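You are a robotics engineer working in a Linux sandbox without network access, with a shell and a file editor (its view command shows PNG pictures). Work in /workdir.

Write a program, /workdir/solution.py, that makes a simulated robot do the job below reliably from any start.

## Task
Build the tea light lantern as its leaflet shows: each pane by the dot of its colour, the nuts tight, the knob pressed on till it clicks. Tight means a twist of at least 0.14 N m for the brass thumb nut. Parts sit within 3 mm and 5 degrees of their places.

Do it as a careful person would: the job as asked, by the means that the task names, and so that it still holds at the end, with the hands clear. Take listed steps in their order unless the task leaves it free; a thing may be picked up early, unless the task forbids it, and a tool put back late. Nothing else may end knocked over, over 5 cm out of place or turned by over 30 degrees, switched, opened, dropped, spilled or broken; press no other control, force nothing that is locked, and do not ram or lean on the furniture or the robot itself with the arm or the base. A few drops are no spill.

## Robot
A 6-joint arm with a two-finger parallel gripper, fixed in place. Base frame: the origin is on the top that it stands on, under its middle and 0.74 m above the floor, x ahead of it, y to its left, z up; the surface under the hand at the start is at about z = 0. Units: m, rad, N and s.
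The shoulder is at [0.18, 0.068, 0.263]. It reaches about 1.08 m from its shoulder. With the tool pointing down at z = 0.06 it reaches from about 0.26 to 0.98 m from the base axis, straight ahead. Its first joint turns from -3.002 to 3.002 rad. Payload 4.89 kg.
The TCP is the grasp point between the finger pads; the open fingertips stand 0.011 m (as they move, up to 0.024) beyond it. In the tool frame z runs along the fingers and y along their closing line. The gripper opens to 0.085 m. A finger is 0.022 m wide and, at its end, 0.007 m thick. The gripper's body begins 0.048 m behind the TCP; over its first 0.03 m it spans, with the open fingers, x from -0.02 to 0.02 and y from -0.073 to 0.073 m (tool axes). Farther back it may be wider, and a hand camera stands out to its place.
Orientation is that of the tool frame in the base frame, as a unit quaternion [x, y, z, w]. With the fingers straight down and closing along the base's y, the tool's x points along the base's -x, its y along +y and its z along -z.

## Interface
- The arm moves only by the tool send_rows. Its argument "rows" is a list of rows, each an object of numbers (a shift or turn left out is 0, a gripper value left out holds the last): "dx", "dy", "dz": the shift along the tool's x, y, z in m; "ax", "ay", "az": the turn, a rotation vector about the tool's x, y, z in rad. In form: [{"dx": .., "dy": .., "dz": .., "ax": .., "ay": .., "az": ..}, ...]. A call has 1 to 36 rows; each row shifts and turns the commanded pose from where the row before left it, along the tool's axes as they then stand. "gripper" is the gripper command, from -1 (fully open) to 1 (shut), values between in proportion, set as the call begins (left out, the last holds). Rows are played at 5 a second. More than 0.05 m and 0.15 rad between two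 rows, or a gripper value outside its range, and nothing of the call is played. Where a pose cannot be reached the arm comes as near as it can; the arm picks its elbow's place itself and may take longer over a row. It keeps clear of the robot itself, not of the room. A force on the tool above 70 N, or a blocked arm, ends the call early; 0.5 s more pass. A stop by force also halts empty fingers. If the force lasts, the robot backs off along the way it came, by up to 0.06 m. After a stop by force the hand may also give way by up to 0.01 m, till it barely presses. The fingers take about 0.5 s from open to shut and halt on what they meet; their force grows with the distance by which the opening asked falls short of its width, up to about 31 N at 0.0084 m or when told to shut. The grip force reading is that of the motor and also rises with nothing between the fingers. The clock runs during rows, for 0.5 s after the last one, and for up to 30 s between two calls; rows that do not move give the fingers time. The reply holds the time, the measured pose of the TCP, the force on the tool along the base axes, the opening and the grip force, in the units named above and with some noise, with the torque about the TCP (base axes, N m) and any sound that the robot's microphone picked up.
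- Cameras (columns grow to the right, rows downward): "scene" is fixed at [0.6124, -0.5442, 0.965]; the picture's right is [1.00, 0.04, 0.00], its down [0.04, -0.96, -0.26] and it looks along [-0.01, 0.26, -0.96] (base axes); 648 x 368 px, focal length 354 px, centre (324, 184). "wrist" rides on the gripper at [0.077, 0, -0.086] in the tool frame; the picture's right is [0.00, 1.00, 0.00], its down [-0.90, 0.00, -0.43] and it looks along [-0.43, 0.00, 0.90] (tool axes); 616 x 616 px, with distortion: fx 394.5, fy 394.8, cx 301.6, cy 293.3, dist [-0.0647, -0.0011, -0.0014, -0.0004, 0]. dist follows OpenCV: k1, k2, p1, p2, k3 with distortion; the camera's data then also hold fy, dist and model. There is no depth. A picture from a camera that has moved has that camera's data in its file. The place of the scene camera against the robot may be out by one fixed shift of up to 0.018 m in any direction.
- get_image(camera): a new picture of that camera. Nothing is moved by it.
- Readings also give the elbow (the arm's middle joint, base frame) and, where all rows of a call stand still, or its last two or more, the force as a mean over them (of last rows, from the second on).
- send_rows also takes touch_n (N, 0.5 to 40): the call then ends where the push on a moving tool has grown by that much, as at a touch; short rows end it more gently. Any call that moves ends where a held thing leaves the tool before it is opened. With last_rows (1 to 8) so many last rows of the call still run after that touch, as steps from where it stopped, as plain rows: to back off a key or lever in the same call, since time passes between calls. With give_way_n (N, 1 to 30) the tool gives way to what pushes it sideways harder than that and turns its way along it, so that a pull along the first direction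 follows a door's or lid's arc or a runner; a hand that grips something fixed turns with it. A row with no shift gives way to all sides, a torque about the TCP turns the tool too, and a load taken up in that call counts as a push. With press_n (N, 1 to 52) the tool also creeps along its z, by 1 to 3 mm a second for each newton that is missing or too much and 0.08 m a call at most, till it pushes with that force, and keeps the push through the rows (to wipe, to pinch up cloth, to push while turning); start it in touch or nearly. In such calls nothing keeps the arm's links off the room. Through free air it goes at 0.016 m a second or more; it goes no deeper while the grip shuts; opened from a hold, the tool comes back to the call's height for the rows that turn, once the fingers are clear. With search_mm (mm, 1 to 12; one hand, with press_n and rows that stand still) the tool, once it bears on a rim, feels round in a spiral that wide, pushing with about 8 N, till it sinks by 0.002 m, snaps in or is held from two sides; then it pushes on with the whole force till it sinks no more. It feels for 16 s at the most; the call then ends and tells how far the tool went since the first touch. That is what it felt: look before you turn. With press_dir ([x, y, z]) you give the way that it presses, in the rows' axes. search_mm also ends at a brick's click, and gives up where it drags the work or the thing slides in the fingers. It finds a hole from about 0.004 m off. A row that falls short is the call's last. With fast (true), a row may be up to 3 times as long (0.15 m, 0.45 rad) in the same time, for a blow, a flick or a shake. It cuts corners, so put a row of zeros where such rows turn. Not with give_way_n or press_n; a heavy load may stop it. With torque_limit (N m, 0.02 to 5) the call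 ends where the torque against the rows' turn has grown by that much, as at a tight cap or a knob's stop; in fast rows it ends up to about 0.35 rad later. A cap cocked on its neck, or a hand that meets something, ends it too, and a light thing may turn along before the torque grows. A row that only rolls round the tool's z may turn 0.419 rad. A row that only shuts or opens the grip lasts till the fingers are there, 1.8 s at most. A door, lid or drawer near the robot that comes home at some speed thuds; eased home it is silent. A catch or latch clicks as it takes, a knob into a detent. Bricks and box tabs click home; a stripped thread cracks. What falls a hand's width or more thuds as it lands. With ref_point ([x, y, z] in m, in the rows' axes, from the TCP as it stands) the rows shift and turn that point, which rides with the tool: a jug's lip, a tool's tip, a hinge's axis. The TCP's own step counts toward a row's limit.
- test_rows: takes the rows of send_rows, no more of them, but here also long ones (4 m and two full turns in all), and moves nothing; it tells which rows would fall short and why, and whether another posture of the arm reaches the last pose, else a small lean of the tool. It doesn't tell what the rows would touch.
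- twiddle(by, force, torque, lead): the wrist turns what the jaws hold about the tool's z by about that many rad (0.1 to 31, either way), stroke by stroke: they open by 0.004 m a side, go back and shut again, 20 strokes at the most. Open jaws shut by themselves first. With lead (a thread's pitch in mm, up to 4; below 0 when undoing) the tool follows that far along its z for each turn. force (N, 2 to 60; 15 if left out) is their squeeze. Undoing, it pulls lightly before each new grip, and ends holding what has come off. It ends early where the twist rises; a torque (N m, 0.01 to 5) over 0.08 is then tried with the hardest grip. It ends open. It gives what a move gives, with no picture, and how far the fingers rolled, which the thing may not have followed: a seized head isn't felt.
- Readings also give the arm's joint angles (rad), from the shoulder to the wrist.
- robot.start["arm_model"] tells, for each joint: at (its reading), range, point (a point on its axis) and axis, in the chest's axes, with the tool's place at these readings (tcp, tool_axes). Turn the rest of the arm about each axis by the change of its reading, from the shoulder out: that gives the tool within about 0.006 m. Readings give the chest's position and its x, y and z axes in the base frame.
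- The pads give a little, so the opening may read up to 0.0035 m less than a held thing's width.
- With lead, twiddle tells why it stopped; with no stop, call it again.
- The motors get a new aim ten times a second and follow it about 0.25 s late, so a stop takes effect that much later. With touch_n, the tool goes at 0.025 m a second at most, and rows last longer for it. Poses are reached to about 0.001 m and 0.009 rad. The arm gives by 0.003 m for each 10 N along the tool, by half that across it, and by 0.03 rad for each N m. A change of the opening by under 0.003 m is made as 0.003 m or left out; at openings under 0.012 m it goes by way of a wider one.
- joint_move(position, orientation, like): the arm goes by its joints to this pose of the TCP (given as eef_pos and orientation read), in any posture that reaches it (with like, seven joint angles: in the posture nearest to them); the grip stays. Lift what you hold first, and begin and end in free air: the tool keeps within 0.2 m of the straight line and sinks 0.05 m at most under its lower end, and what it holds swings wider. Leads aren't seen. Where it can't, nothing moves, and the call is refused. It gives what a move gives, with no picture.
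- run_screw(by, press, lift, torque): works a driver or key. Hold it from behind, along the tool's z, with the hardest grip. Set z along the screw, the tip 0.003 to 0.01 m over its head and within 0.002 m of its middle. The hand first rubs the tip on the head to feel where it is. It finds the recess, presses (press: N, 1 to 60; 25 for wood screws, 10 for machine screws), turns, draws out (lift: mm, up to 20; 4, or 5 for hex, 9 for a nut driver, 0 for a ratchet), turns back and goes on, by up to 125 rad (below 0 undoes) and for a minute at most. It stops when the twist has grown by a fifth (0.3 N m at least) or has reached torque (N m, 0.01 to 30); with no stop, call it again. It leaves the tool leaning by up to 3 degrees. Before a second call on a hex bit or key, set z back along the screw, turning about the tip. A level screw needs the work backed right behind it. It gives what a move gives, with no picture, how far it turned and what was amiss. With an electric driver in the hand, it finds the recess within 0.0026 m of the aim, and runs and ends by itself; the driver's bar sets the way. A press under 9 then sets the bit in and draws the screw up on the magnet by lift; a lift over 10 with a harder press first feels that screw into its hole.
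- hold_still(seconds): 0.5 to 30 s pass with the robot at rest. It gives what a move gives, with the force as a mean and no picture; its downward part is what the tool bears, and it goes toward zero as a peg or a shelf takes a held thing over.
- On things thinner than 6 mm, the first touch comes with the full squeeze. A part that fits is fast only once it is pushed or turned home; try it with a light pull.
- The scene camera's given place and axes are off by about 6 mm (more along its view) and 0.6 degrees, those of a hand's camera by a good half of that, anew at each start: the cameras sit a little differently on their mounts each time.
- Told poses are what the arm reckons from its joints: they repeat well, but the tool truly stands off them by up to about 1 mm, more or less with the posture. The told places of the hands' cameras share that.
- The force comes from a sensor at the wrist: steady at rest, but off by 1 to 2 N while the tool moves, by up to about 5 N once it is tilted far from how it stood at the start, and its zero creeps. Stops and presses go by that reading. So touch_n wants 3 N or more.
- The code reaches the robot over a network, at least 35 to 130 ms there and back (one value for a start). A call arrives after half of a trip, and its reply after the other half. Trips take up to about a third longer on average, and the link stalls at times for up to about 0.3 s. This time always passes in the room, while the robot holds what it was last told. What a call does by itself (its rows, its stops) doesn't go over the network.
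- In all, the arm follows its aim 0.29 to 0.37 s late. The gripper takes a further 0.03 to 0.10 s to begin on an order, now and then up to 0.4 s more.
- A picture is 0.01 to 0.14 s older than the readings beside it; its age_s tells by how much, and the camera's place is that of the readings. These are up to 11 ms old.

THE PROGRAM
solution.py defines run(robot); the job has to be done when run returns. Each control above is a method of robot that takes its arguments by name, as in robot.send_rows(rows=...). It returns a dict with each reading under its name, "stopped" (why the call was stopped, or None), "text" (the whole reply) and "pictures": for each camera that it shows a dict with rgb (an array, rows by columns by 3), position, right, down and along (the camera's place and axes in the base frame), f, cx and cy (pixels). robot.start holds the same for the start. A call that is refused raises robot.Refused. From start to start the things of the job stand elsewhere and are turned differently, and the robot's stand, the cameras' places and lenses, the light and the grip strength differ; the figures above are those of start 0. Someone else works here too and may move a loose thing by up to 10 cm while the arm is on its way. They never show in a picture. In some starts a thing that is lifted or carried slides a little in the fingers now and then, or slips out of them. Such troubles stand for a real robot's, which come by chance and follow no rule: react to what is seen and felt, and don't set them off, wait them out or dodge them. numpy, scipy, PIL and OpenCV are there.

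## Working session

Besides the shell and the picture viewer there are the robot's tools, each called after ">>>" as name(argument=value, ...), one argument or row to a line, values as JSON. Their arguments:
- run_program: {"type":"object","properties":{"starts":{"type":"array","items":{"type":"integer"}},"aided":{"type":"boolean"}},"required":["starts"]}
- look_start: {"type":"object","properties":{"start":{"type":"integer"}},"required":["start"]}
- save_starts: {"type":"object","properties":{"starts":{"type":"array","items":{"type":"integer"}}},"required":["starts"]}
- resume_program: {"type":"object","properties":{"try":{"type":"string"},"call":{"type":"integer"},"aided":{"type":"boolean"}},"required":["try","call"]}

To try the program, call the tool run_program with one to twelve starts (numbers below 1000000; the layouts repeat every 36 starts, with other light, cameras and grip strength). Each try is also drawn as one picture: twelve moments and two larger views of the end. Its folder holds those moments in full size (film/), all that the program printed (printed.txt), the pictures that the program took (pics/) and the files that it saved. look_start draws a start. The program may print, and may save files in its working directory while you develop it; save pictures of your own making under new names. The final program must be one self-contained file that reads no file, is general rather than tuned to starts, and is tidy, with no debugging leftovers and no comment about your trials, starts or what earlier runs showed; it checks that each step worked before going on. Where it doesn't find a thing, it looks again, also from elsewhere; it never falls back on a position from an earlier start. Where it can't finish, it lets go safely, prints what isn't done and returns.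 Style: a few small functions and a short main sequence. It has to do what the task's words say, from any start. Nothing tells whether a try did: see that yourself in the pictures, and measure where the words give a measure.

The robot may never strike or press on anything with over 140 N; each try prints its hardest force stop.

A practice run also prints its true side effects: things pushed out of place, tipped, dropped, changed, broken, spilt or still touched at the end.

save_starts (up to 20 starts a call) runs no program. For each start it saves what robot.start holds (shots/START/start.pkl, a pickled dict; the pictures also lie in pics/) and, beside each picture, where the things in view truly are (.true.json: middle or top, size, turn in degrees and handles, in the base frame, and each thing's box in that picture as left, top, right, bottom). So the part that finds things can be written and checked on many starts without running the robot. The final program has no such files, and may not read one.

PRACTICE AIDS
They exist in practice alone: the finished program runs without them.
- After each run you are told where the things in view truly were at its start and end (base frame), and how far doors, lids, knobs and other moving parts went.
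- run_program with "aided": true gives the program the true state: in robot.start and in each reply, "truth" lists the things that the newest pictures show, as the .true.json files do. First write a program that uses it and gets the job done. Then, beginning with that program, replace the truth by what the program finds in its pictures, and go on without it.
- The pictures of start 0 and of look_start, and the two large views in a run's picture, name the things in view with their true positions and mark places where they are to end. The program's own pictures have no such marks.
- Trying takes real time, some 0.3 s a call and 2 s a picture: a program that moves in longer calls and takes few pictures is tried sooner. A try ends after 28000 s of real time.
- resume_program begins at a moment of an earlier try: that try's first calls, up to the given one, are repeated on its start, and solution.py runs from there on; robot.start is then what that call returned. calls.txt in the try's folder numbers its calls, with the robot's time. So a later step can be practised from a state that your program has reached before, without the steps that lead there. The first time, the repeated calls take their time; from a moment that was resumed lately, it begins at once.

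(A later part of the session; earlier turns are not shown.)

View /workdir/runs/023_start0/film.png

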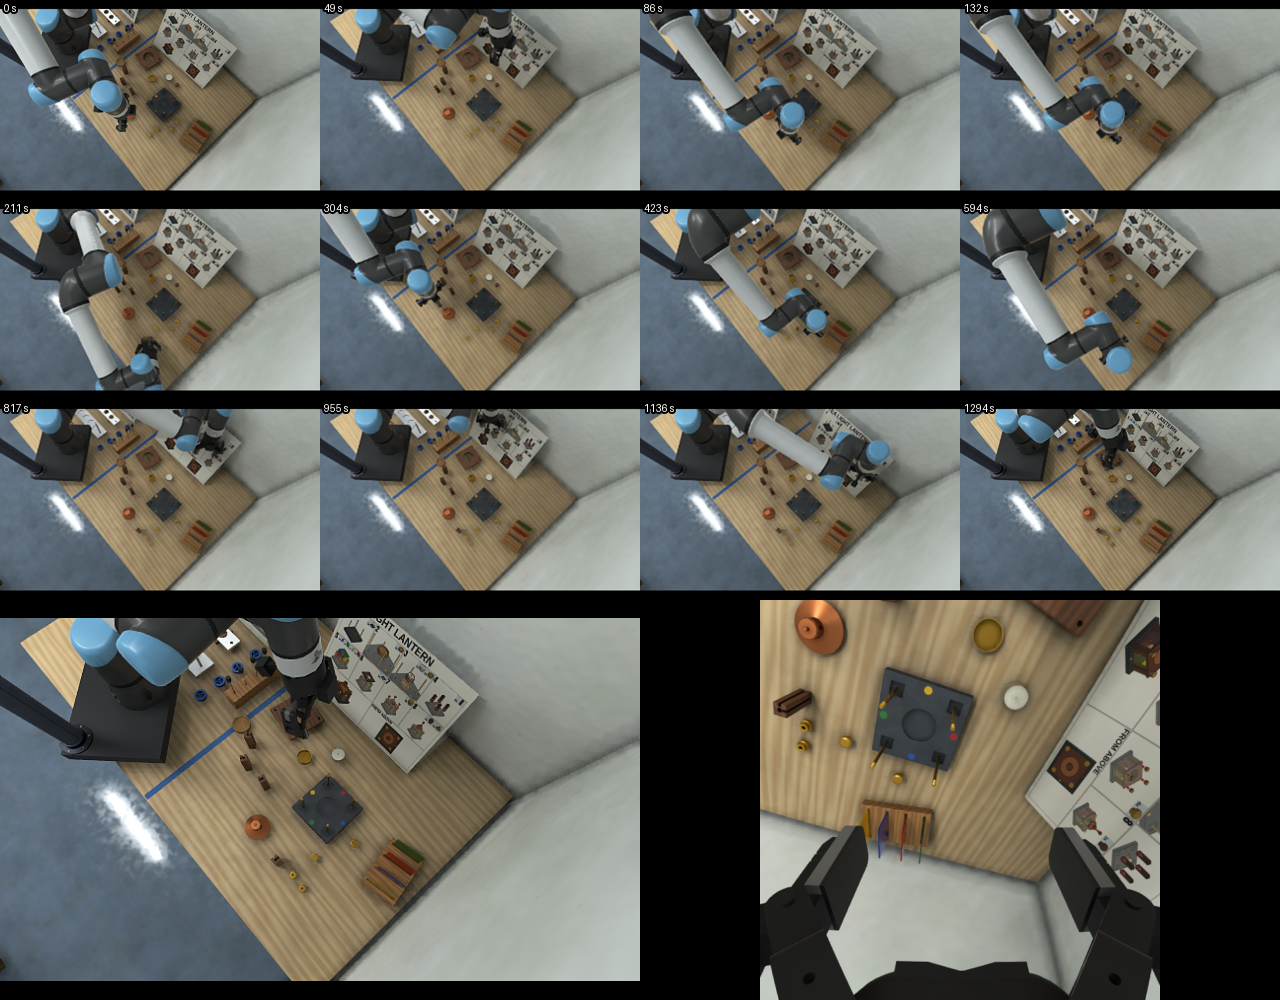

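```bash
cd /workdir && wc -l src/* && cat build.sh && cat src/a_geometry* src/b_shapes*
```

```text
   98 src/a_geometry.py
  205 src/b_shapes.py
  122 src/c_arm.py
  322 src/d_vision.py
  258 src/e_bench.py
  414 src/f_work.py
  119 src/g_main.py
 1538 total
#!/bin/bash
cd /workdir; cat src/*.py devhooks.py > solution.py; for a in "$@"; do if [ -f "$a" ]; then cat "$a" >> solution.py; else echo "$a" >> solution.py; fi; done; python lint.py
"""Builds the tea light lantern of the leaflet with the wrist camera and the sense of touch.

Lengths are in millimetres, angles in radians and poses are 4 x 4 matrices in the base frame.
"""
import contextlib
import copy
import functools
import heapq
import itertools

import cv2
import numpy as np
from numpy.linalg import inv, norm
from scipy.optimize import least_squares
from scipy.spatial.transform import Rotation

PI = np.pi
DEG = PI / 180
UP = np.array([0.0, 0.0, 1.0])


class Trouble(Exception):
    """A step did not work out."""


# ---------------------------------------------------------------- poses

def pose(shift=(0, 0, 0), turn=(0, 0, 0)):
    matrix = np.eye(4)
    matrix[:3, :3] = cv2.Rodrigues(np.array(turn, float))[0]
    matrix[:3, 3] = shift
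    return matrix


def flat(x=0.0, y=0.0, z=0.0, yaw=0.0):
    return pose((x, y, z), (0, 0, yaw))


def pointing(point, yaw, lean=0.0):
    """Tool pose with the fingers down, leant towards the heading; the camera trails behind."""
    return flat(*point, yaw) @ pose(turn=(0, PI - lean, 0))


def raised(matrix, height):
    return flat(z=height) @ matrix


def apply(matrix, points):
    return np.asarray(points, float) @ matrix[:3, :3].T + matrix[:3, 3]


def turn_of(matrix):
    return Rotation.from_matrix(matrix[:3, :3]).as_rotvec()


def yaw_of(matrix):
    return np.arctan2(matrix[1, 0], matrix[0, 0])


def tilt_of(matrix):
    return np.arccos(np.clip(matrix[2, 2], -1, 1))


def wrap(angle):
    return (angle + PI) % (2 * PI) - PI


def unit(vectors):
    return vectors / (norm(vectors, axis=-1, keepdims=True) + 1e-12)


def heading(yaw):
    return np.array([np.cos(yaw), np.sin(yaw), 0.0])


def bearing(point):
    return np.arctan2(point[1], point[0])


def swing(start, end):
    """The shortest turn that takes one direction into another."""
    axis = np.cross(start, end)
    return unit(axis) * np.arctan2(norm(axis), start @ end)


def best_first(options, judge):
    """Yields the arguments of (cost, arguments) options by rising cost.

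    The judge adds to a cost or rules the option out with None; it is asked only as far as that matters.
    """
    queue = sorted((cost, index, False) for index, (cost, _) in enumerate(options))
    while queue:
        cost, index, judged = heapq.heappop(queue)
        if judged:
            note("      option", cost)  # dev
            yield options[index][1]
        elif (extra := judge(*options[index][1])) is not None:
            heapq.heappush(queue, (cost + extra, index, True))


# ---------------------------------------------------------------- shapes

def circle(radius, x=0, y=0, count=48):
    angles = np.arange(count) * 2 * PI / count
    return np.c_[x + radius * np.cos(angles), y + radius * np.sin(angles)]


def oblong(half_x, half_y, x=0, y=0):
    return np.array([(-1, -1), (1, -1), (1, 1), (-1, 1)]) * (half_x, half_y) + (x, y)


def edge_points(start, end, face, other_face):
    """Evenly spaced rows of point, direction and the normals of the two faces that meet there."""
    start, end, face, other_face = (np.reshape(array, (-1, 3)) for array in (start, end, face, other_face))
    ends = np.cumsum(norm(end - start, axis=1))
    stations = np.arange(0.9, ends[-1], 2.1)
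    index = np.searchsorted(ends, stations)
    direction = unit(end - start)[index]
    points = end[index] - direction * (ends[index] - stations)[:, None]
    return np.hstack([points, direction, face[index], other_face[index]])


class Body:
    """An outline that is scaled along a profile of (scale, height) pairs."""

    def __init__(self, outline, profile, x=0, y=0):
        self.centre, self.half = np.array([x, y]), np.abs(outline).max(0)
        self.round = len(outline) > 20
        self.profile = np.array(profile, float)
        rings = np.array([np.c_[outline * scale + (x, y), np.full(len(outline), z)]
                          for scale, z in [(0, profile[0][1]), *profile, (0, profile[-1][1])]])
        beside = np.roll(rings, -1, 1)
        faces = unit(np.cross(beside[1:] - rings[:-1], rings[1:] - beside[:-1]))
        self.edges = np.vstack([
            edge_points(rings[1:-1], beside[1:-1], faces[:-1], faces[1:]),
            edge_points(rings[1:-2], rings[2:-1], faces[1:-1], np.roll(faces, 1, 1)[1:-1])])

    def distance(self, points):
        """About how far the points lie outside; hollows count as filled."""
        offset, z = np.abs(points[..., :2] - self.centre), points[..., 2]
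        nearest = np.full(z.shape, np.inf)
        for (scale0, z0), (scale1, z1) in zip(self.profile, self.profile[1:]):
            if z1 > z0:
                scale = np.interp(z, (z0, z1), (scale0, scale1))
                aside = (np.hypot(offset[..., 0], offset[..., 1]) - scale * self.half[0] if self.round else
                         np.maximum(offset[..., 0] - scale * self.half[0], offset[..., 1] - scale * self.half[1]))
                nearest = np.minimum(nearest, np.maximum(aside, np.maximum(z0 - z, z - z1)))
        return nearest


def turned(*profile, x=0, y=0):
    return Body(circle(1), profile, x, y)


def prism(outline, bottom, top):
    return Body(np.array(outline, float), [(1, bottom), (1, top)])


def mark(outline, z, normal=UP):
    """The edges of a hole or a dot in a level face."""
    points = np.c_[outline, np.full(len(outline), z)]
    normals = np.tile(normal, (len(points), 1))
    return edge_points(points, np.roll(points, -1, 0), normals, normals * 0)


class Shape:
    """A kind of part, standing on its origin. It looks the same again after a turn by its period.

    Its grip is its width between the pads, the height of the fingertips on it and the least height of their corners.
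    """

    def __init__(self, name, colour, bodies, marks=(), period=0.0, grip=None):
        self.name, self.colour, self.bodies, self.period, self.grip = name, colour, bodies, period, grip
        self.part, self.tilt = self, 0
        self.edges = np.vstack([body.edges for body in bodies] + list(marks))
        self.radius = norm(self.edges[:, :2], axis=1).max()
        self.height = bodies[0].profile[:, 1].max()
        self.inside = np.array([(*(bodies[0].half * spot), z * self.height) for z in (0.45, 0.7)
                                for spot in circle(0.6, count=8)])

    def distance(self, points):
        return np.min([body.distance(points) for body in self.bodies], axis=0)

    def outline(self, eye):
        """Points and directions of the edges that face an eye."""
        point, direction, face, other_face = np.split(self.edges, 4, axis=1)
        front, other_front = (((eye - point) * normal).sum(1) > 0 for normal in (face, other_face))
        sharp = (face * other_face).sum(1) < 0.8
        shown = (front != other_front) | (sharp & front)
        return point[shown], direction[shown]


class Tipped(Shape):
    """A part that has tipped over towards its x by some degrees. It is gripped at its waist, a height on its axis."""

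    def __init__(self, part, tilt, waist, width):
        super().__init__(part.name, part.colour, [prism(oblong(10, 10), 0, POST.height)] if part is POST else part.bodies,
                         period=0 if tilt == 180 else PI if part is POST else 2 * PI)
        edges = self.edges if part is POST else part.edges
        turn = pose(turn=(0, tilt * DEG, 0)) @ flat(z=-waist)
        self.part, self.tilt, self.waist = part, tilt, waist
        self.rest = raised(turn, -apply(turn, edges[:, :3])[:, 2].min())
        self.edges = (edges.reshape(-1, 3) @ turn[:3, :3].T).reshape(-1, 12) + np.r_[self.rest[:3, 3], np.zeros(9)]
        self.radius, self.height = norm(self.edges[:, :2], axis=1).max(), self.edges[:, 2].max()
        self.inside = apply(self.rest, self.inside)
        self.grip = (width, apply(self.rest, UP * waist)[2] - 4.5, 1.5)

    def distance(self, points):
        return super().distance(apply(inv(self.rest), points))


ROD, ROD_TOP, PLATE_TOP, DOT = 48, 112, 20, 62
CORNERS = [(ROD, ROD), (-ROD, ROD), (-ROD, -ROD), (ROD, -ROD)]
SIDES = [(1, 0), (0, 1), (-1, 0), (0, -1)]
PANE_COLOURS = ("red", "yellow", "green", "blue")

BASE = Shape("base", "slate", period=PI / 2,
             bodies=[prism(oblong(72, 72), 0, PLATE_TOP)]
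             + [turned((2.8, PLATE_TOP), (2.8, ROD_TOP - 1), (2, ROD_TOP), x=x, y=y) for x, y in CORNERS],
             marks=[mark(circle(6.5, DOT * x, DOT * y, 16), PLATE_TOP) for x, y in SIDES]
             + [mark(oblong(11.2, 11.2, x, y), PLATE_TOP) for x, y in CORNERS] + [mark(circle(29.2), PLATE_TOP)])
COASTER = Shape("coaster", "cork", [turned((28, 0), (28, 13), (23, 13), (23, 8))], grip=(56, 6.5, 1.5))
HOLDER = Shape("holder", "brass", [turned((22, 0), (22, 13), (20.5, 13), (20.5, 2))], grip=(44, 6.5, 1.5))
TEA_LIGHT = Shape("tea light", "wax", [turned((19, 0), (19, 18))], grip=(38, 12, 8))
POST = Shape("post", "walnut", period=2 * PI, grip=(20, 50, 46), marks=[mark(circle(3.6, count=16), 78)],
             bodies=[prism([(-10, -10), (-2.25, -10), (-2.25, -4.8), (2.25, -4.8), (2.25, -10), (10, -10), (10, 10),
                            (-10, 10), (-10, 2.25), (-4.8, 2.25), (-4.8, -2.25), (-10, -2.25)], 0, 78)])
PANES = [Shape(colour + " pane", colour, [prism(oblong(42, 1.5), 0, 72)], period=PI, grip=(3, 41, 37))
         for colour in PANE_COLOURS]
PANE_CORNER = Shape("lower corner of a pane, seen edge on", None, PANES[0].bodies)
PANE_CORNER.edges = np.array([(-42.0, 0, 0, 0, 1, 0, -1, 0, 0, 0, 0, -1)])
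FRAME = Shape("frame", "walnut", [prism(oblong(61, 61), 0, 10)], period=PI / 2, grip=(30, 1.5, 1.5),
              marks=[mark(circle(32.5), 10)] + [mark(circle(3.9, x, y, 16), 10) for x, y in CORNERS])
NUT = Shape("nut", "brass", [turned((7, 0), (7, 7), (11, 7.7), (11, 16), (8, 18))], grip=(22, 5, 1.5),
            marks=[mark(circle(3.4, count=16), 0, -UP)])
COWL = Shape("cowl", "copper", [turned((31.3, 0), (31.3, 6.5), (37, 6.5), (37, 7.5), (14, 22), (14, 40), (12.5, 42),
                                       (3, 42), (3, 50))], grip=(28, 24, 22))
KNOB = Shape("knob", "walnut", [turned((8, 0), (8, 9), (10.8, 10.6), (12, 16.5), (11, 22), (7, 25.7))], grip=(24, 8, 3),
             marks=[mark(circle(3.4, count=16), 0, -UP)])
RACK = Shape("a pane's share of the rack", "cork", [prism(oblong(52, 19), 0, 20)])
LYING_POST = Tipped(POST, 90, 39, 20)
FALLEN = [LYING_POST, Tipped(NUT, 70, 12, 22), Tipped(NUT, 180, 3.5, 14),
          Tipped(KNOB, 73, 16.5, 24), Tipped(KNOB, 87, 16.5, 24), Tipped(KNOB, 180, 4.5, 16)]


class Thing:
    """A shape at a pose."""

    def __init__(self, shape, place):
        self.shape, self.pose = shape, place

    def distance(self, points):
        return self.shape.distance(apply(inv(self.pose), points))

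    def middle(self):
        return apply(self.pose, UP * self.shape.height / 2)


class Lantern(Shape):
    """The base with all that has been built on it."""

    def __init__(self):
        super().__init__("lantern", BASE.colour, BASE.bodies, period=BASE.period)
        self.edges, self.parts = BASE.edges, []

    def add(self, shape, seat):
        self.parts.append(Thing(shape, seat))
        if shape in (FRAME, COWL):
            self.edges = np.vstack([self.edges, shape.edges + np.r_[seat[:3, 3], np.zeros(9)]])

    def distance(self, points):
        return np.min([part.distance(points) for part in [BASE, *self.parts]], axis=0)

    def top(self):
        return max([ROD_TOP] + [part.pose[2, 3] + part.shape.height for part in self.parts])


def block(corners, x_from, x_to, spacing):
    """Points all through a four-cornered figure in the tool's y and z that is drawn out along its x."""
    a, b, c, d = np.array(corners, float)
    xs, across, along = (np.linspace(0, 1, int(length / spacing) + 2)
                         for length in (x_to - x_from, norm(b - a), norm(d - a)))
    figure = [(a + (b - a) * u) * (1 - v) + (d + (c - d) * u) * v for u in across for v in along]
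    return np.array([(x_from + (x_to - x_from) * x, *point) for x in xs for point in figure])


@functools.cache
def fingers(gap):
    """The convex pieces of the fingers and the palm as points in the tool frame."""
    half, tip = gap / 2, fingertip(gap)
    finger = [block([(half, tip), (half + 8, tip), (half + 8, tip - 38), (half, tip - 38)], -11, 11, 5),
              block([(half + 8, tip - 4), (half + 15, tip - 9), (half + 17, tip - 47), (half, tip - 38)], -11, 11, 6),
              block([(half, tip - 39), (half + 36, tip - 47), (half / 2 + 54, -72), (14, -62)], -19, 19, 8)]
    return finger + [piece * (1, -1, 1) for piece in finger] + [block(oblong(40, 20, 0, -72), -20, 20, 8)]


HAND_BODY = np.vstack([block(oblong(42, 50, 0, -138), -42, 42, 20), block(oblong(22, 25, 0, -104), 56, 106, 12),
                       block(oblong(22, 23, 0, -92), -76, -38, 12)])


def fingertip(gap):
    """How far the fingertips stand beyond the grasp point."""
    return np.interp(gap, (0, 30, 60, 85), (24, 24, 19.3, 11))
```

```bash
cd /workdir && cat src/c_arm* src/d_vision*
```

```text
# ---------------------------------------------------------------- arm

FIRST_AXIS, SHOULDER_Z, WRIST_SIDE, WRIST_LINK, WRIST_TO_TCP, STRETCH = 60, 263, 134, 100, 242, 812
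ROLL_LIMIT = 3.0
FULL_GAP = 85
HOUSING = 55 * unit(np.array(list(itertools.product((-1, 0, 1), repeat=3))))


def wrist_axes(tool):
    """The first joint, the middle of the wrist and the directions of the two links that lead up to it."""
    wrist = tool[:3, 3] - WRIST_TO_TCP * tool[:3, 2]
    offset = wrist[:2] - (FIRST_AXIS, 0)
    first = bearing(offset) - np.arcsin(min(1, WRIST_SIDE / norm(offset)))
    side = heading(first + PI / 2)
    return first, wrist, side, unit(np.cross(tool[:3, 2], side))


def posture(tool):
    """The first joint, the last joint and the reach to spare at a tool pose."""
    first, wrist, side, link = wrist_axes(tool)
    roll = np.arctan2(np.cross(link, -tool[:3, 0]) @ tool[:3, 2], link @ -tool[:3, 0])
    return first, roll, STRETCH - norm(wrist - (FIRST_AXIS, 0, SHOULDER_Z) - WRIST_SIDE * side - WRIST_LINK * link)


def hand_points(tool, gap):
    """Points of the fingers, the hand and the housings of the wrist at a tool pose."""
    _, wrist, side, link = wrist_axes(tool)
    housings = wrist - np.array([(0, 0), (50, 0), (WRIST_LINK, 0), (WRIST_LINK, 65), (WRIST_LINK, 130)]) @ (link, side)
    return np.vstack([apply(tool, np.vstack([*fingers(round(gap)), HAND_BODY])), *(housings[:, None] + HOUSING)])


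def reachable(tool):
    _, roll, spare = posture(tool)
    return abs(roll) < ROLL_LIMIT and spare > 0


def between(start, end, step, turn_step):
    """Poses along a straight line, rolling the way round that the last joint allows."""
    lean = swing(start[:3, 2], end[:3, 2])
    roll = yaw_of(inv(pose(turn=lean) @ start) @ end)
    (first0, roll0, _), (first1, roll1, _) = posture(start), posture(end)
    roll += 2 * PI * round((roll1 - roll0 - wrap(first1 - first0) - roll) / (2 * PI))
    shift = end[:3, 3] - start[:3, 3]
    count = int(max(1, np.ceil(norm(shift) / step), np.ceil(np.hypot(norm(lean), roll) / turn_step)))
    poses = []
    for part in np.arange(1, count + 1) / count:
        poses.append(pose(turn=lean * part) @ start @ flat(yaw=roll * part))
        poses[-1][:3, 3] = start[:3, 3] + shift * part
    return poses


class Arm:
    """Moves the tool and keeps the latest readings."""

    def __init__(self, robot):
        self.robot = robot
        self.sounds, self.asked = "", FULL_GAP
        self.act(robot.start)

    def read(self, reply):
        self.reply = reply
        self.pose = pose(np.array(reply["eef_pos"]) * 1000, Rotation.from_quat(reply["orientation"]).as_rotvec())
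        self.gap = reply["finger_gap"] * 1000
        self.sounds += "".join(line for line in reply["text"].splitlines() if line.startswith("heard"))
        return reply

    def act(self, reply):
        """Takes over from a call that has left the tool where it saw fit."""
        self.read(reply)
        self.aim = self.pose
        return reply

    def rows(self, goals, step, turn_step):
        rows, last = [], self.aim
        for goal in goals:
            for target in between(last, goal, step, turn_step):
                change = inv(last) @ target
                values = np.r_[change[:3, 3] / 1000, turn_of(change)]
                rows.append(dict(zip(("dx", "dy", "dz", "ax", "ay", "az"), values.tolist())))
                last = target
        return rows

    def can_pass(self, *goals):
        return "would fall short" not in self.robot.test_rows(rows=self.rows(goals, 150, 0.7)[:36])["text"]

    def move(self, *goals, step=40, turn_step=0.14, **options):
        """Goes through the goals in straight lines; tells whether it got to the last one."""
        rows = self.rows(goals, step, turn_step)
        for first in range(0, len(rows), 36):
            reply = self.read(self.robot.send_rows(rows=rows[first:first + 36], **options))
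            if reply["stopped"] or "out of reach" in reply["text"]:
                self.aim = self.pose
                return False
        self.aim = goals[-1]
        return True

    def settle(self):
        """Takes out what the tool stands off its aim by more than the drive's own grain."""
        goal = self.aim
        for _ in range(3):
            shift = self.pose[:3, 3] - goal[:3, 3]
            turn = turn_of(self.pose @ inv(goal))
            shift, turn = shift * (abs(shift) > 0.65), turn * (abs(turn) > 0.006)
            if not shift.any() and not turn.any():
                break
            self.aim = pose(turn=turn) @ goal
            self.aim[:3, 3] = goal[:3, 3] + shift
            if not self.move(goal):
                break

    def grip(self, gap):
        """Sets the opening and waits till the fingers are there or press on something."""
        self.asked = float(np.clip(gap, 0, FULL_GAP))
        self.read(self.robot.send_rows(rows=[{"dz": 0.0}], gripper=1 - 2 * self.asked / FULL_GAP))
        if abs(self.gap - self.asked) > 2 and self.reply["grasp_force"] < 10:
            self.read(self.robot.hold_still(seconds=1.0))

    def empty(self):
        """Whether nothing keeps the fingers from the opening asked."""
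        return self.gap < self.asked + (0.25 if self.reply["grasp_force"] > 0.8 else 1.2)


# ---------------------------------------------------------------- pictures

def camera_pose(picture):
    told = np.eye(4)
    told[:3, :3] = Rotation.from_matrix(np.c_[picture["right"], picture["down"], picture["along"]]).as_matrix()
    told[:3, 3] = np.array(picture["position"]) * 1000
    return told


class View:
    """One picture of the wrist camera, taken from a tool pose with the camera at its seat on the hand."""

    def __init__(self, picture, tool, seat, gap, wood):
        self.tool, self.pose = tool, tool @ seat
        self.focus = np.array([picture["f"], picture.get("fy", picture["f"])])
        self.middle = np.array([picture["cx"], picture["cy"]])
        self.lens = picture.get("dist", np.zeros(5))
        self.image = cv2.GaussianBlur(picture["rgb"].astype(np.float32), (0, 0), 0.7)
        logs = np.log(self.image + 8)
        self.tones = np.dstack([logs.mean(2), -np.diff(logs)]) - wood.astype(np.float32)
        self.masks = {}
        along_x, along_y = (cv2.Sobel(logs, cv2.CV_32F, *order) / 8 for order in ((1, 0), (0, 1)))
        xx, yy, xy = (along_x ** 2).sum(2), (along_y ** 2).sum(2), (along_x * along_y).sum(2)
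        self.grain = np.dstack([xx - yy, 2 * xy]) / (xx + yy + 0.002)[..., None]
        self.open = np.ones(self.image.shape[:2], np.uint8)
        for piece in fingers(round(gap) + 2):
            cv2.fillConvexPoly(self.open, cv2.convexHull(self.project(piece, inv(seat)).astype(np.int32)), 0)
        self.open = cv2.erode(self.open, np.ones((7, 7)), borderValue=0)
        self.rgb = picture["rgb"]  # dev

    def mask(self, colour):
        if colour not in self.masks:
            (hue_from, hue_to), (pale, strong), (dark, bright) = COLOURS[colour]
            light, red, yellow = cv2.split(self.tones)
            strength, hue = cv2.cartToPolar(red, yellow, angleInDegrees=True)
            self.masks[colour] = np.uint8(((hue - hue_from) % 360 <= hue_to - hue_from) & (pale <= strength)
                                          & (strength < strong) & (dark < light) & (light < bright))
        return self.masks[colour]

    def table_only(self):
        """A light copy that keeps no more than where the bare table shows."""
        light = copy.copy(self)
        light.masks, light.image, light.tones, light.grain = {"table": self.mask("table")}, None, None, None
        return light

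    def project(self, points, to_camera=None):
        local = apply(inv(self.pose) if to_camera is None else to_camera, points)
        x, y = (np.clip(local[..., k] / np.maximum(local[..., 2], 1), -1.5, 1.5) for k in (0, 1))
        k1, k2, p1, p2, k3 = self.lens
        square = x * x + y * y
        gain = 1 + square * (k1 + square * (k2 + square * k3))
        return np.stack([x * gain + 2 * p1 * x * y + p2 * (square + 2 * x * x),
                         y * gain + 2 * p2 * x * y + p1 * (square + 2 * y * y)], -1) * self.focus + self.middle

    def shows(self, pixels):
        return sample(self.open, pixels, cv2.INTER_NEAREST) > 0

    def edges(self, shape, place, others=(), most=600):
        """The edges of a shape that nothing hides, in the shape's own frame; of those that crowd, the nearest."""
        eye = (inv(place) @ self.pose)[:3, 3]
        points, directions = shape.outline(eye)
        distances = norm(points - eye, axis=1)
        order = np.argsort(distances)
        cells = self.project(apply(place, points[order])) // (2 * self.focus[0] / distances.mean())
        kept = np.sort(order[np.unique(cells @ (1, 10000), return_index=True)[1]])
        points, directions = (array[kept[::len(kept) // most + 1]] for array in (points, directions))
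        rays = points[:, None] + unit(eye - points)[:, None] * (np.arange(1, 42) ** 1.3)[:, None]
        free = self.shows(self.project(apply(place, points))) & (shape.distance(rays).min(1) > -0.15)
        rays = apply(place, rays)
        for other in others:
            near = free & (norm(rays[..., :2] - other.pose[:2, 3], axis=2).min(1) < other.shape.radius + 30)
            if near.any():
                free[near] = other.distance(rays[near]).min(1) > 0.8
        return points[free], directions[free]

    def normals(self, points, directions):
        pixels = self.project(points)
        return pixels, unit(self.project(points + 0.1 * directions) - pixels)[:, ::-1] * (1, -1)

    def agreement(self, pixels, normals):
        """How well the picture's edges run across the normals at these pixels, from -1 to 1."""
        grain = sample(self.grain, pixels)
        return grain[..., 0] * (normals[:, 0] ** 2 - normals[:, 1] ** 2) + grain[..., 1] * 2 * normals.prod(1)

    def snap(self, pixels, normals, reach):
        """Moves each pixel along its normal onto the clearest edge; tells also which found one."""
        steps = np.arange(-reach - 1, reach + 1.1, 0.5)
        lines = pixels[:, None] + normals[:, None] * steps[:, None]
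        beside = normals[:, None, ::-1] * (1, -1)
        profile = sum(sample(self.image, lines + k * beside, cv2.INTER_CUBIC) for k in (-1, 0, 1)) / 3
        slope, steps = norm(profile[:, 2:] - profile[:, :-2], axis=2), steps[1:-1]
        peaks = (slope[:, 1:-1] >= slope[:, 2:]) & (slope[:, 1:-1] >= slope[:, :-2]) & (slope[:, 1:-1] > 3)
        best = np.argmax(peaks * (slope ** 0.5 * np.exp(-0.5 * (steps / reach) ** 2))[:, 1:-1], axis=1) + 1
        left, top, right = (slope[np.arange(len(best)), best + k] for k in (-1, 0, 1))
        offset = steps[best] + 0.25 * (left - right) / np.minimum(left - 2 * top + right, -1e-6)
        return pixels + normals * offset[:, None], peaks.any(1)


def sample(image, pixels, method=cv2.INTER_LINEAR):
    shape = pixels.shape[:-1]
    if not pixels.size:
        return np.zeros(shape + image.shape[2:])
    values = cv2.remap(image, pixels.reshape(-1, shape[-1], 2).astype(np.float32), None, method)
    return values.reshape(shape + image.shape[2:])


def match(views, shape, place, reach, turns=(0.0,), others=(), axes=None):
    """The pose at which a shape's edges fit best, and how well they do.

    The shape is slid along the x and y of the axes and turned about their z; by default they lie level.
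    """
    axes = flat(*place[:3, 3]) if axes is None else axes
    steps = np.linspace(-reach, reach, 2 * min(16, int(reach * 1.6)) + 1)
    shifts = np.array(list(itertools.product(steps, steps)))
    best, best_score = place, -1.0
    for turn in turns:
        trial = axes @ flat(yaw=turn) @ inv(axes) @ place
        total, count = np.zeros(len(shifts)), 30
        for view in views:
            points, directions = view.edges(shape, trial, others, 150)
            points = apply(trial, points)
            pixels, normals = view.normals(points, directions @ trial[:3, :3].T)
            drift = np.array([view.project(points + axis) - pixels for axis in axes[:3, :2].T])
            total += view.agreement(pixels + np.tensordot(shifts, drift, 1), normals).sum(1)
            count += len(points)
        if total.max() / count > best_score:
            best, best_score = pose(axes[:3, :2] @ shifts[total.argmax()]) @ trial, total.max() / count
    return best, best_score


def fit_edges(views, shape, to_camera, changes, spread, others, reaches):
    """The small changes that lay a shape's edges onto the pictures' edges.

    to_camera(changes, view) is the shape's pose in that camera; spread tells how large each change may be.
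    """
    for reach in reaches:
        pairs = []
        for view in views:
            place = view.pose @ to_camera(changes, view)
            points, directions = view.edges(shape, place, others)
            pixels, normals = view.normals(apply(place, points), directions @ place[:3, :3].T)
            pixels, found = view.snap(pixels, normals, reach)
            pairs.append((view, points[found], pixels[found], normals[found]))

        def misses(values):
            across = np.concatenate([((view.project(points, to_camera(values, view)) - pixels) * normals).sum(1)
                                     for view, points, pixels, normals in pairs])
            scale = max(0.4, reach / 5)
            return np.r_[np.sign(across) * np.sqrt(np.log1p((across / scale) ** 2)), values / spread]

        changes = least_squares(misses, changes, x_scale=spread, max_nfev=12).x
    return changes


def refine(views, shape, place, spread, others=(), axes=None, reaches=(3, 2, 1.5)):
    """Fits a pose to a fraction of a pixel; spread bounds the shifts along the axes and the turns about them."""
    axes = place if axes is None else axes
    free = np.nonzero(spread)[0]

    def moved(changes):
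        values = np.zeros(6)
        values[free] = changes
        return axes @ pose(values[:3], values[3:]) @ inv(axes) @ place

    return moved(fit_edges(views, shape, lambda changes, view: inv(view.pose) @ moved(changes),
                           np.zeros(len(free)), np.array(spread)[free], others, reaches))


class Imprint:
    """The edges of a thing just where one picture shows them, to be looked for in later pictures."""

    def __init__(self, view, shape, place):
        points, directions = view.edges(shape, place)
        to_camera = inv(view.pose) @ place
        pixels, normals = view.normals(apply(place, points), directions @ place[:3, :3].T)
        snapped, found = view.snap(pixels, normals, 2.5)
        found &= view.agreement(snapped, normals) > 0.25
        shifts = (snapped - pixels) / view.focus * apply(to_camera, points)[:, 2:]
        self.points, self.directions = (points + shifts @ to_camera[:2, :3])[found], directions[found]

    def outline(self, eye):
        return self.points, self.directions

    def distance(self, points):
        return np.ones(points.shape[:-1])


def follow(view, imprint, hold):
    """Where a held thing is now, after any slide or swivel between the pads, and how well it fits there.

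    Of the changes that explain the picture, a small one and one straight down are preferred.
    """
    place, closing = view.tool @ hold, view.tool[:3, 1]
    pads = flat(*apply(view.tool, (0, 0, 15)), bearing(closing) + PI / 2) @ pose(turn=(PI / 2, 0, 0))
    points, directions = view.edges(imprint, place, most=120)
    slides = np.array(list(itertools.product(np.arange(-10, 10.1, 0.5), np.arange(-18, 6.1, 0.75))))
    shifts, unlikely = slides @ pads[:3, :2].T, abs(slides) @ (0.025, 0.004)
    best, best_score = place, -1.0
    for turn in np.arange(-12, 12.1, 0.75) * DEG:
        trial = pads @ flat(yaw=turn) @ inv(pads) @ place
        _, normals = view.normals(apply(trial, points), directions @ trial[:3, :3].T)
        scores = view.agreement(view.project(apply(trial, points) + shifts[:, None]), normals).mean(1)
        scores -= unlikely + 0.5 * abs(turn)
        if scores.max() > best_score:
            best, best_score = pose(shifts[scores.argmax()]) @ trial, scores.max()
    place = refine([view], imprint, best, (0.04, 0.3, 0.1, 0.003, 0.003, 0.004), axes=pads)
    return inv(view.tool) @ place, best_score


def calibrate(views, base):
    """Fits the base and the camera's seat on the hand to pictures from all round the base."""
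    def to_camera(changes, view):
        return inv(view.pose @ pose(changes[:3], changes[3:6])) @ base @ pose(changes[6:9], changes[9:])

    def misses(changes):
        return np.r_[np.ravel([view.project(plate, to_camera(changes, view)) - pixels
                               for view, pixels in zip(views, seen)]), changes / spread]

    spread = np.array([5, 5, 5, 0.02, 0.02, 0.02, 10, 10, 0.3, 0.001, 0.001, 0.1])
    plate = np.c_[CORNERS, np.full(4, PLATE_TOP)]
    seen = [view.project(apply(match([view], BASE, base, 32, np.arange(-6, 7, 1.5) * DEG)[0], plate)) for view in views]
    rough = least_squares(misses, np.zeros(12), x_scale=spread, loss="cauchy", f_scale=4).x
    changes = fit_edges(views, BASE, to_camera, rough, spread, (), (8, 5, 3, 2, 1.5))
    return pose(changes[:3], changes[3:6]), base @ pose(changes[6:9], changes[9:])


# ---------------------------------------------------------------- finding things

# Hue in degrees, saturation and brightness of each material, all taken against the table's wood.
COLOURS = {"table": ((-180, 180), (0, 0.075), (-1.2, 0.7)),
           "slate": ((-140, -100), (0.25, 0.55), (-2.0, -0.2)),
           "wax": ((-150, -105), (0.13, 0.3), (-0.1, 2)),
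           "cork": ((36, 62), (0.14, 0.32), (-0.8, 0.3)),
           "walnut": ((-35, 36), (0.11, 0.42), (-3, -0.3)),
           "copper": ((15, 45), (0.33, 1.0), (-3, 2)),
           "brass": ((66, 115), (0.25, 3), (-3, 2)),
           "red": ((-35, 36), (0.38, 3), (-3, 2)),
           "yellow": ((68, 98), (0.25, 3), (-3, 2)),
           "green": ((98, 205), (0.22, 3), (-3, 0)),
           "blue": ((-116, -55), (0.22, 3), (-3, 0))}
DOT_TONES = {"red": (0.75, -0.2), "yellow": (0.06, 0.75), "green": (-0.65, 0.25), "blue": (-0.57, -0.8)}
WOOD = np.array([4.85, 0.12, 0.27])


def colour_share(views, colour, points):
    """At each point, the share of the pictures showing it that have this colour there, and their number."""
    hits = count = np.zeros(points.shape[:-1], np.float32)
    for view in views:
        pixels = view.project(points)
        shown = view.shows(pixels)
        hits, count = hits + sample(view.mask(colour), pixels) * shown, count + shown
    return hits / np.maximum(count, 1), count


def spots(views, shape, centre, span, level):
    """Yields the likeliest places for a shape, going by its colour alone."""
    steps = np.arange(-span, span, 2.5)
    grid = np.dstack([*np.meshgrid(centre[0] + steps, centre[1] + steps), np.full((len(steps),) * 2, level)])
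    heights = {max(shape.height * 0.9, shape.height - 9), shape.height * 0.45}
    filled = np.prod([colour_share(views, shape.colour, grid + UP * z)[0] for z in heights], axis=0)
    size = shape.radius / 2.5 * (0.3 if shape in (*PANES, LYING_POST) else 0.5)
    peaks = cv2.GaussianBlur(filled, (0, 0), size) - cv2.GaussianBlur(filled, (0, 0), size * 2)
    while peaks.max() > 0.025:
        peak = grid[np.unravel_index(peaks.argmax(), peaks.shape)]
        near = norm(grid - peak, axis=2) < shape.radius * 1.3
        spot = np.average(grid[near], 0, np.maximum(peaks[near] - 0.5 * peaks.max(), 0))
        peaks[norm(grid - spot, axis=2) < shape.radius * 1.5] = 0
        yield spot


def facing(views, point, most=3):
    """The pictures that show a point best."""
    showing = [view for view in views if view.shows(view.project(point + np.c_[oblong(8, 8), np.zeros(4)])).all()]
    return sorted(showing, key=lambda view: norm(view.pose[:3, 3] - point))[:most]


def search(views, shape, place, reach, others=()):
    """The best fit of a shape near a place, however it is turned, and how well it fits."""
    turns = np.arange(0, PI / 2 if shape is POST else shape.period, 3.5 / shape.radius) if shape.period else (0,)
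    place, _ = match(views, shape, place, reach, turns, others)
    return locate(views, shape, place, others)


def locate(views, shape, place, others=(), reach=5):
    """The exact pose of a shape that stands about at a place, and how well it fits there. A pane leans in its slot."""
    turns = np.arange(-3, 4) / shape.radius if shape.period else (0,)
    trials = [place]
    if shape in PANES:
        slot = flat(*apply(place, 7 * UP), yaw_of(place))
        trials = [slot @ pose(turn=(lean * DEG, 0, 0)) @ flat(z=-7) for lean in (-6, -3, 0, 3, 6)]
    place, _ = max((match(views, shape, trial, reach, turns, others) for trial in trials), key=lambda fit: fit[1])
    place = refine(views, shape, place, (3, 3, 0, 0.03 * (shape in PANES), 0, 0.1 * bool(shape.period)), others)
    if shape is POST:
        place = max((place @ flat(yaw=k * PI / 2) for k in range(4)), key=lambda turn: grooves_show(views, turn))
    return match(views, shape, place, 0, others=others)


def grooves_show(views, place):
    """How much the two places on a post's top where its grooves should be differ from the wood beside them."""
    notch, wood = oblong(0.8, 0.8, -7.3), np.vstack([oblong(0.8, 0.8, -7, y) for y in (-5.3, 5.3)])
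    return sum(norm(tone([view], side, notch, POST.height) - tone([view], side, wood, POST.height))
               for view in views for side in (place, place @ flat(yaw=PI / 2)))


def has_colour(views, shape, place):
    """Whether the pictures show a shape's colour at a pose; for a pane, more of it than of any other pane's."""
    shares = {colour: colour_share(views, colour, apply(place, shape.inside))[0].mean()
              for colour in (PANE_COLOURS if shape in PANES else [shape.colour])}
    return shares[shape.colour] == max(shares.values()) > (0.15 if shape in PANES else 0.4)


def tone(views, place, outline, z):
    """The typical colour along a level outline."""
    points = apply(place, np.c_[outline, np.full(len(outline), z)])
    return np.median(np.vstack([sample(view.tones, view.project(points)) for view in views]), axis=0)


def nearest_turn(place, before, period):
    """A pose turned by whole periods to be most like an earlier one."""
    return place @ flat(yaw=-round(yaw_of(inv(before) @ place) / period) * period)
```

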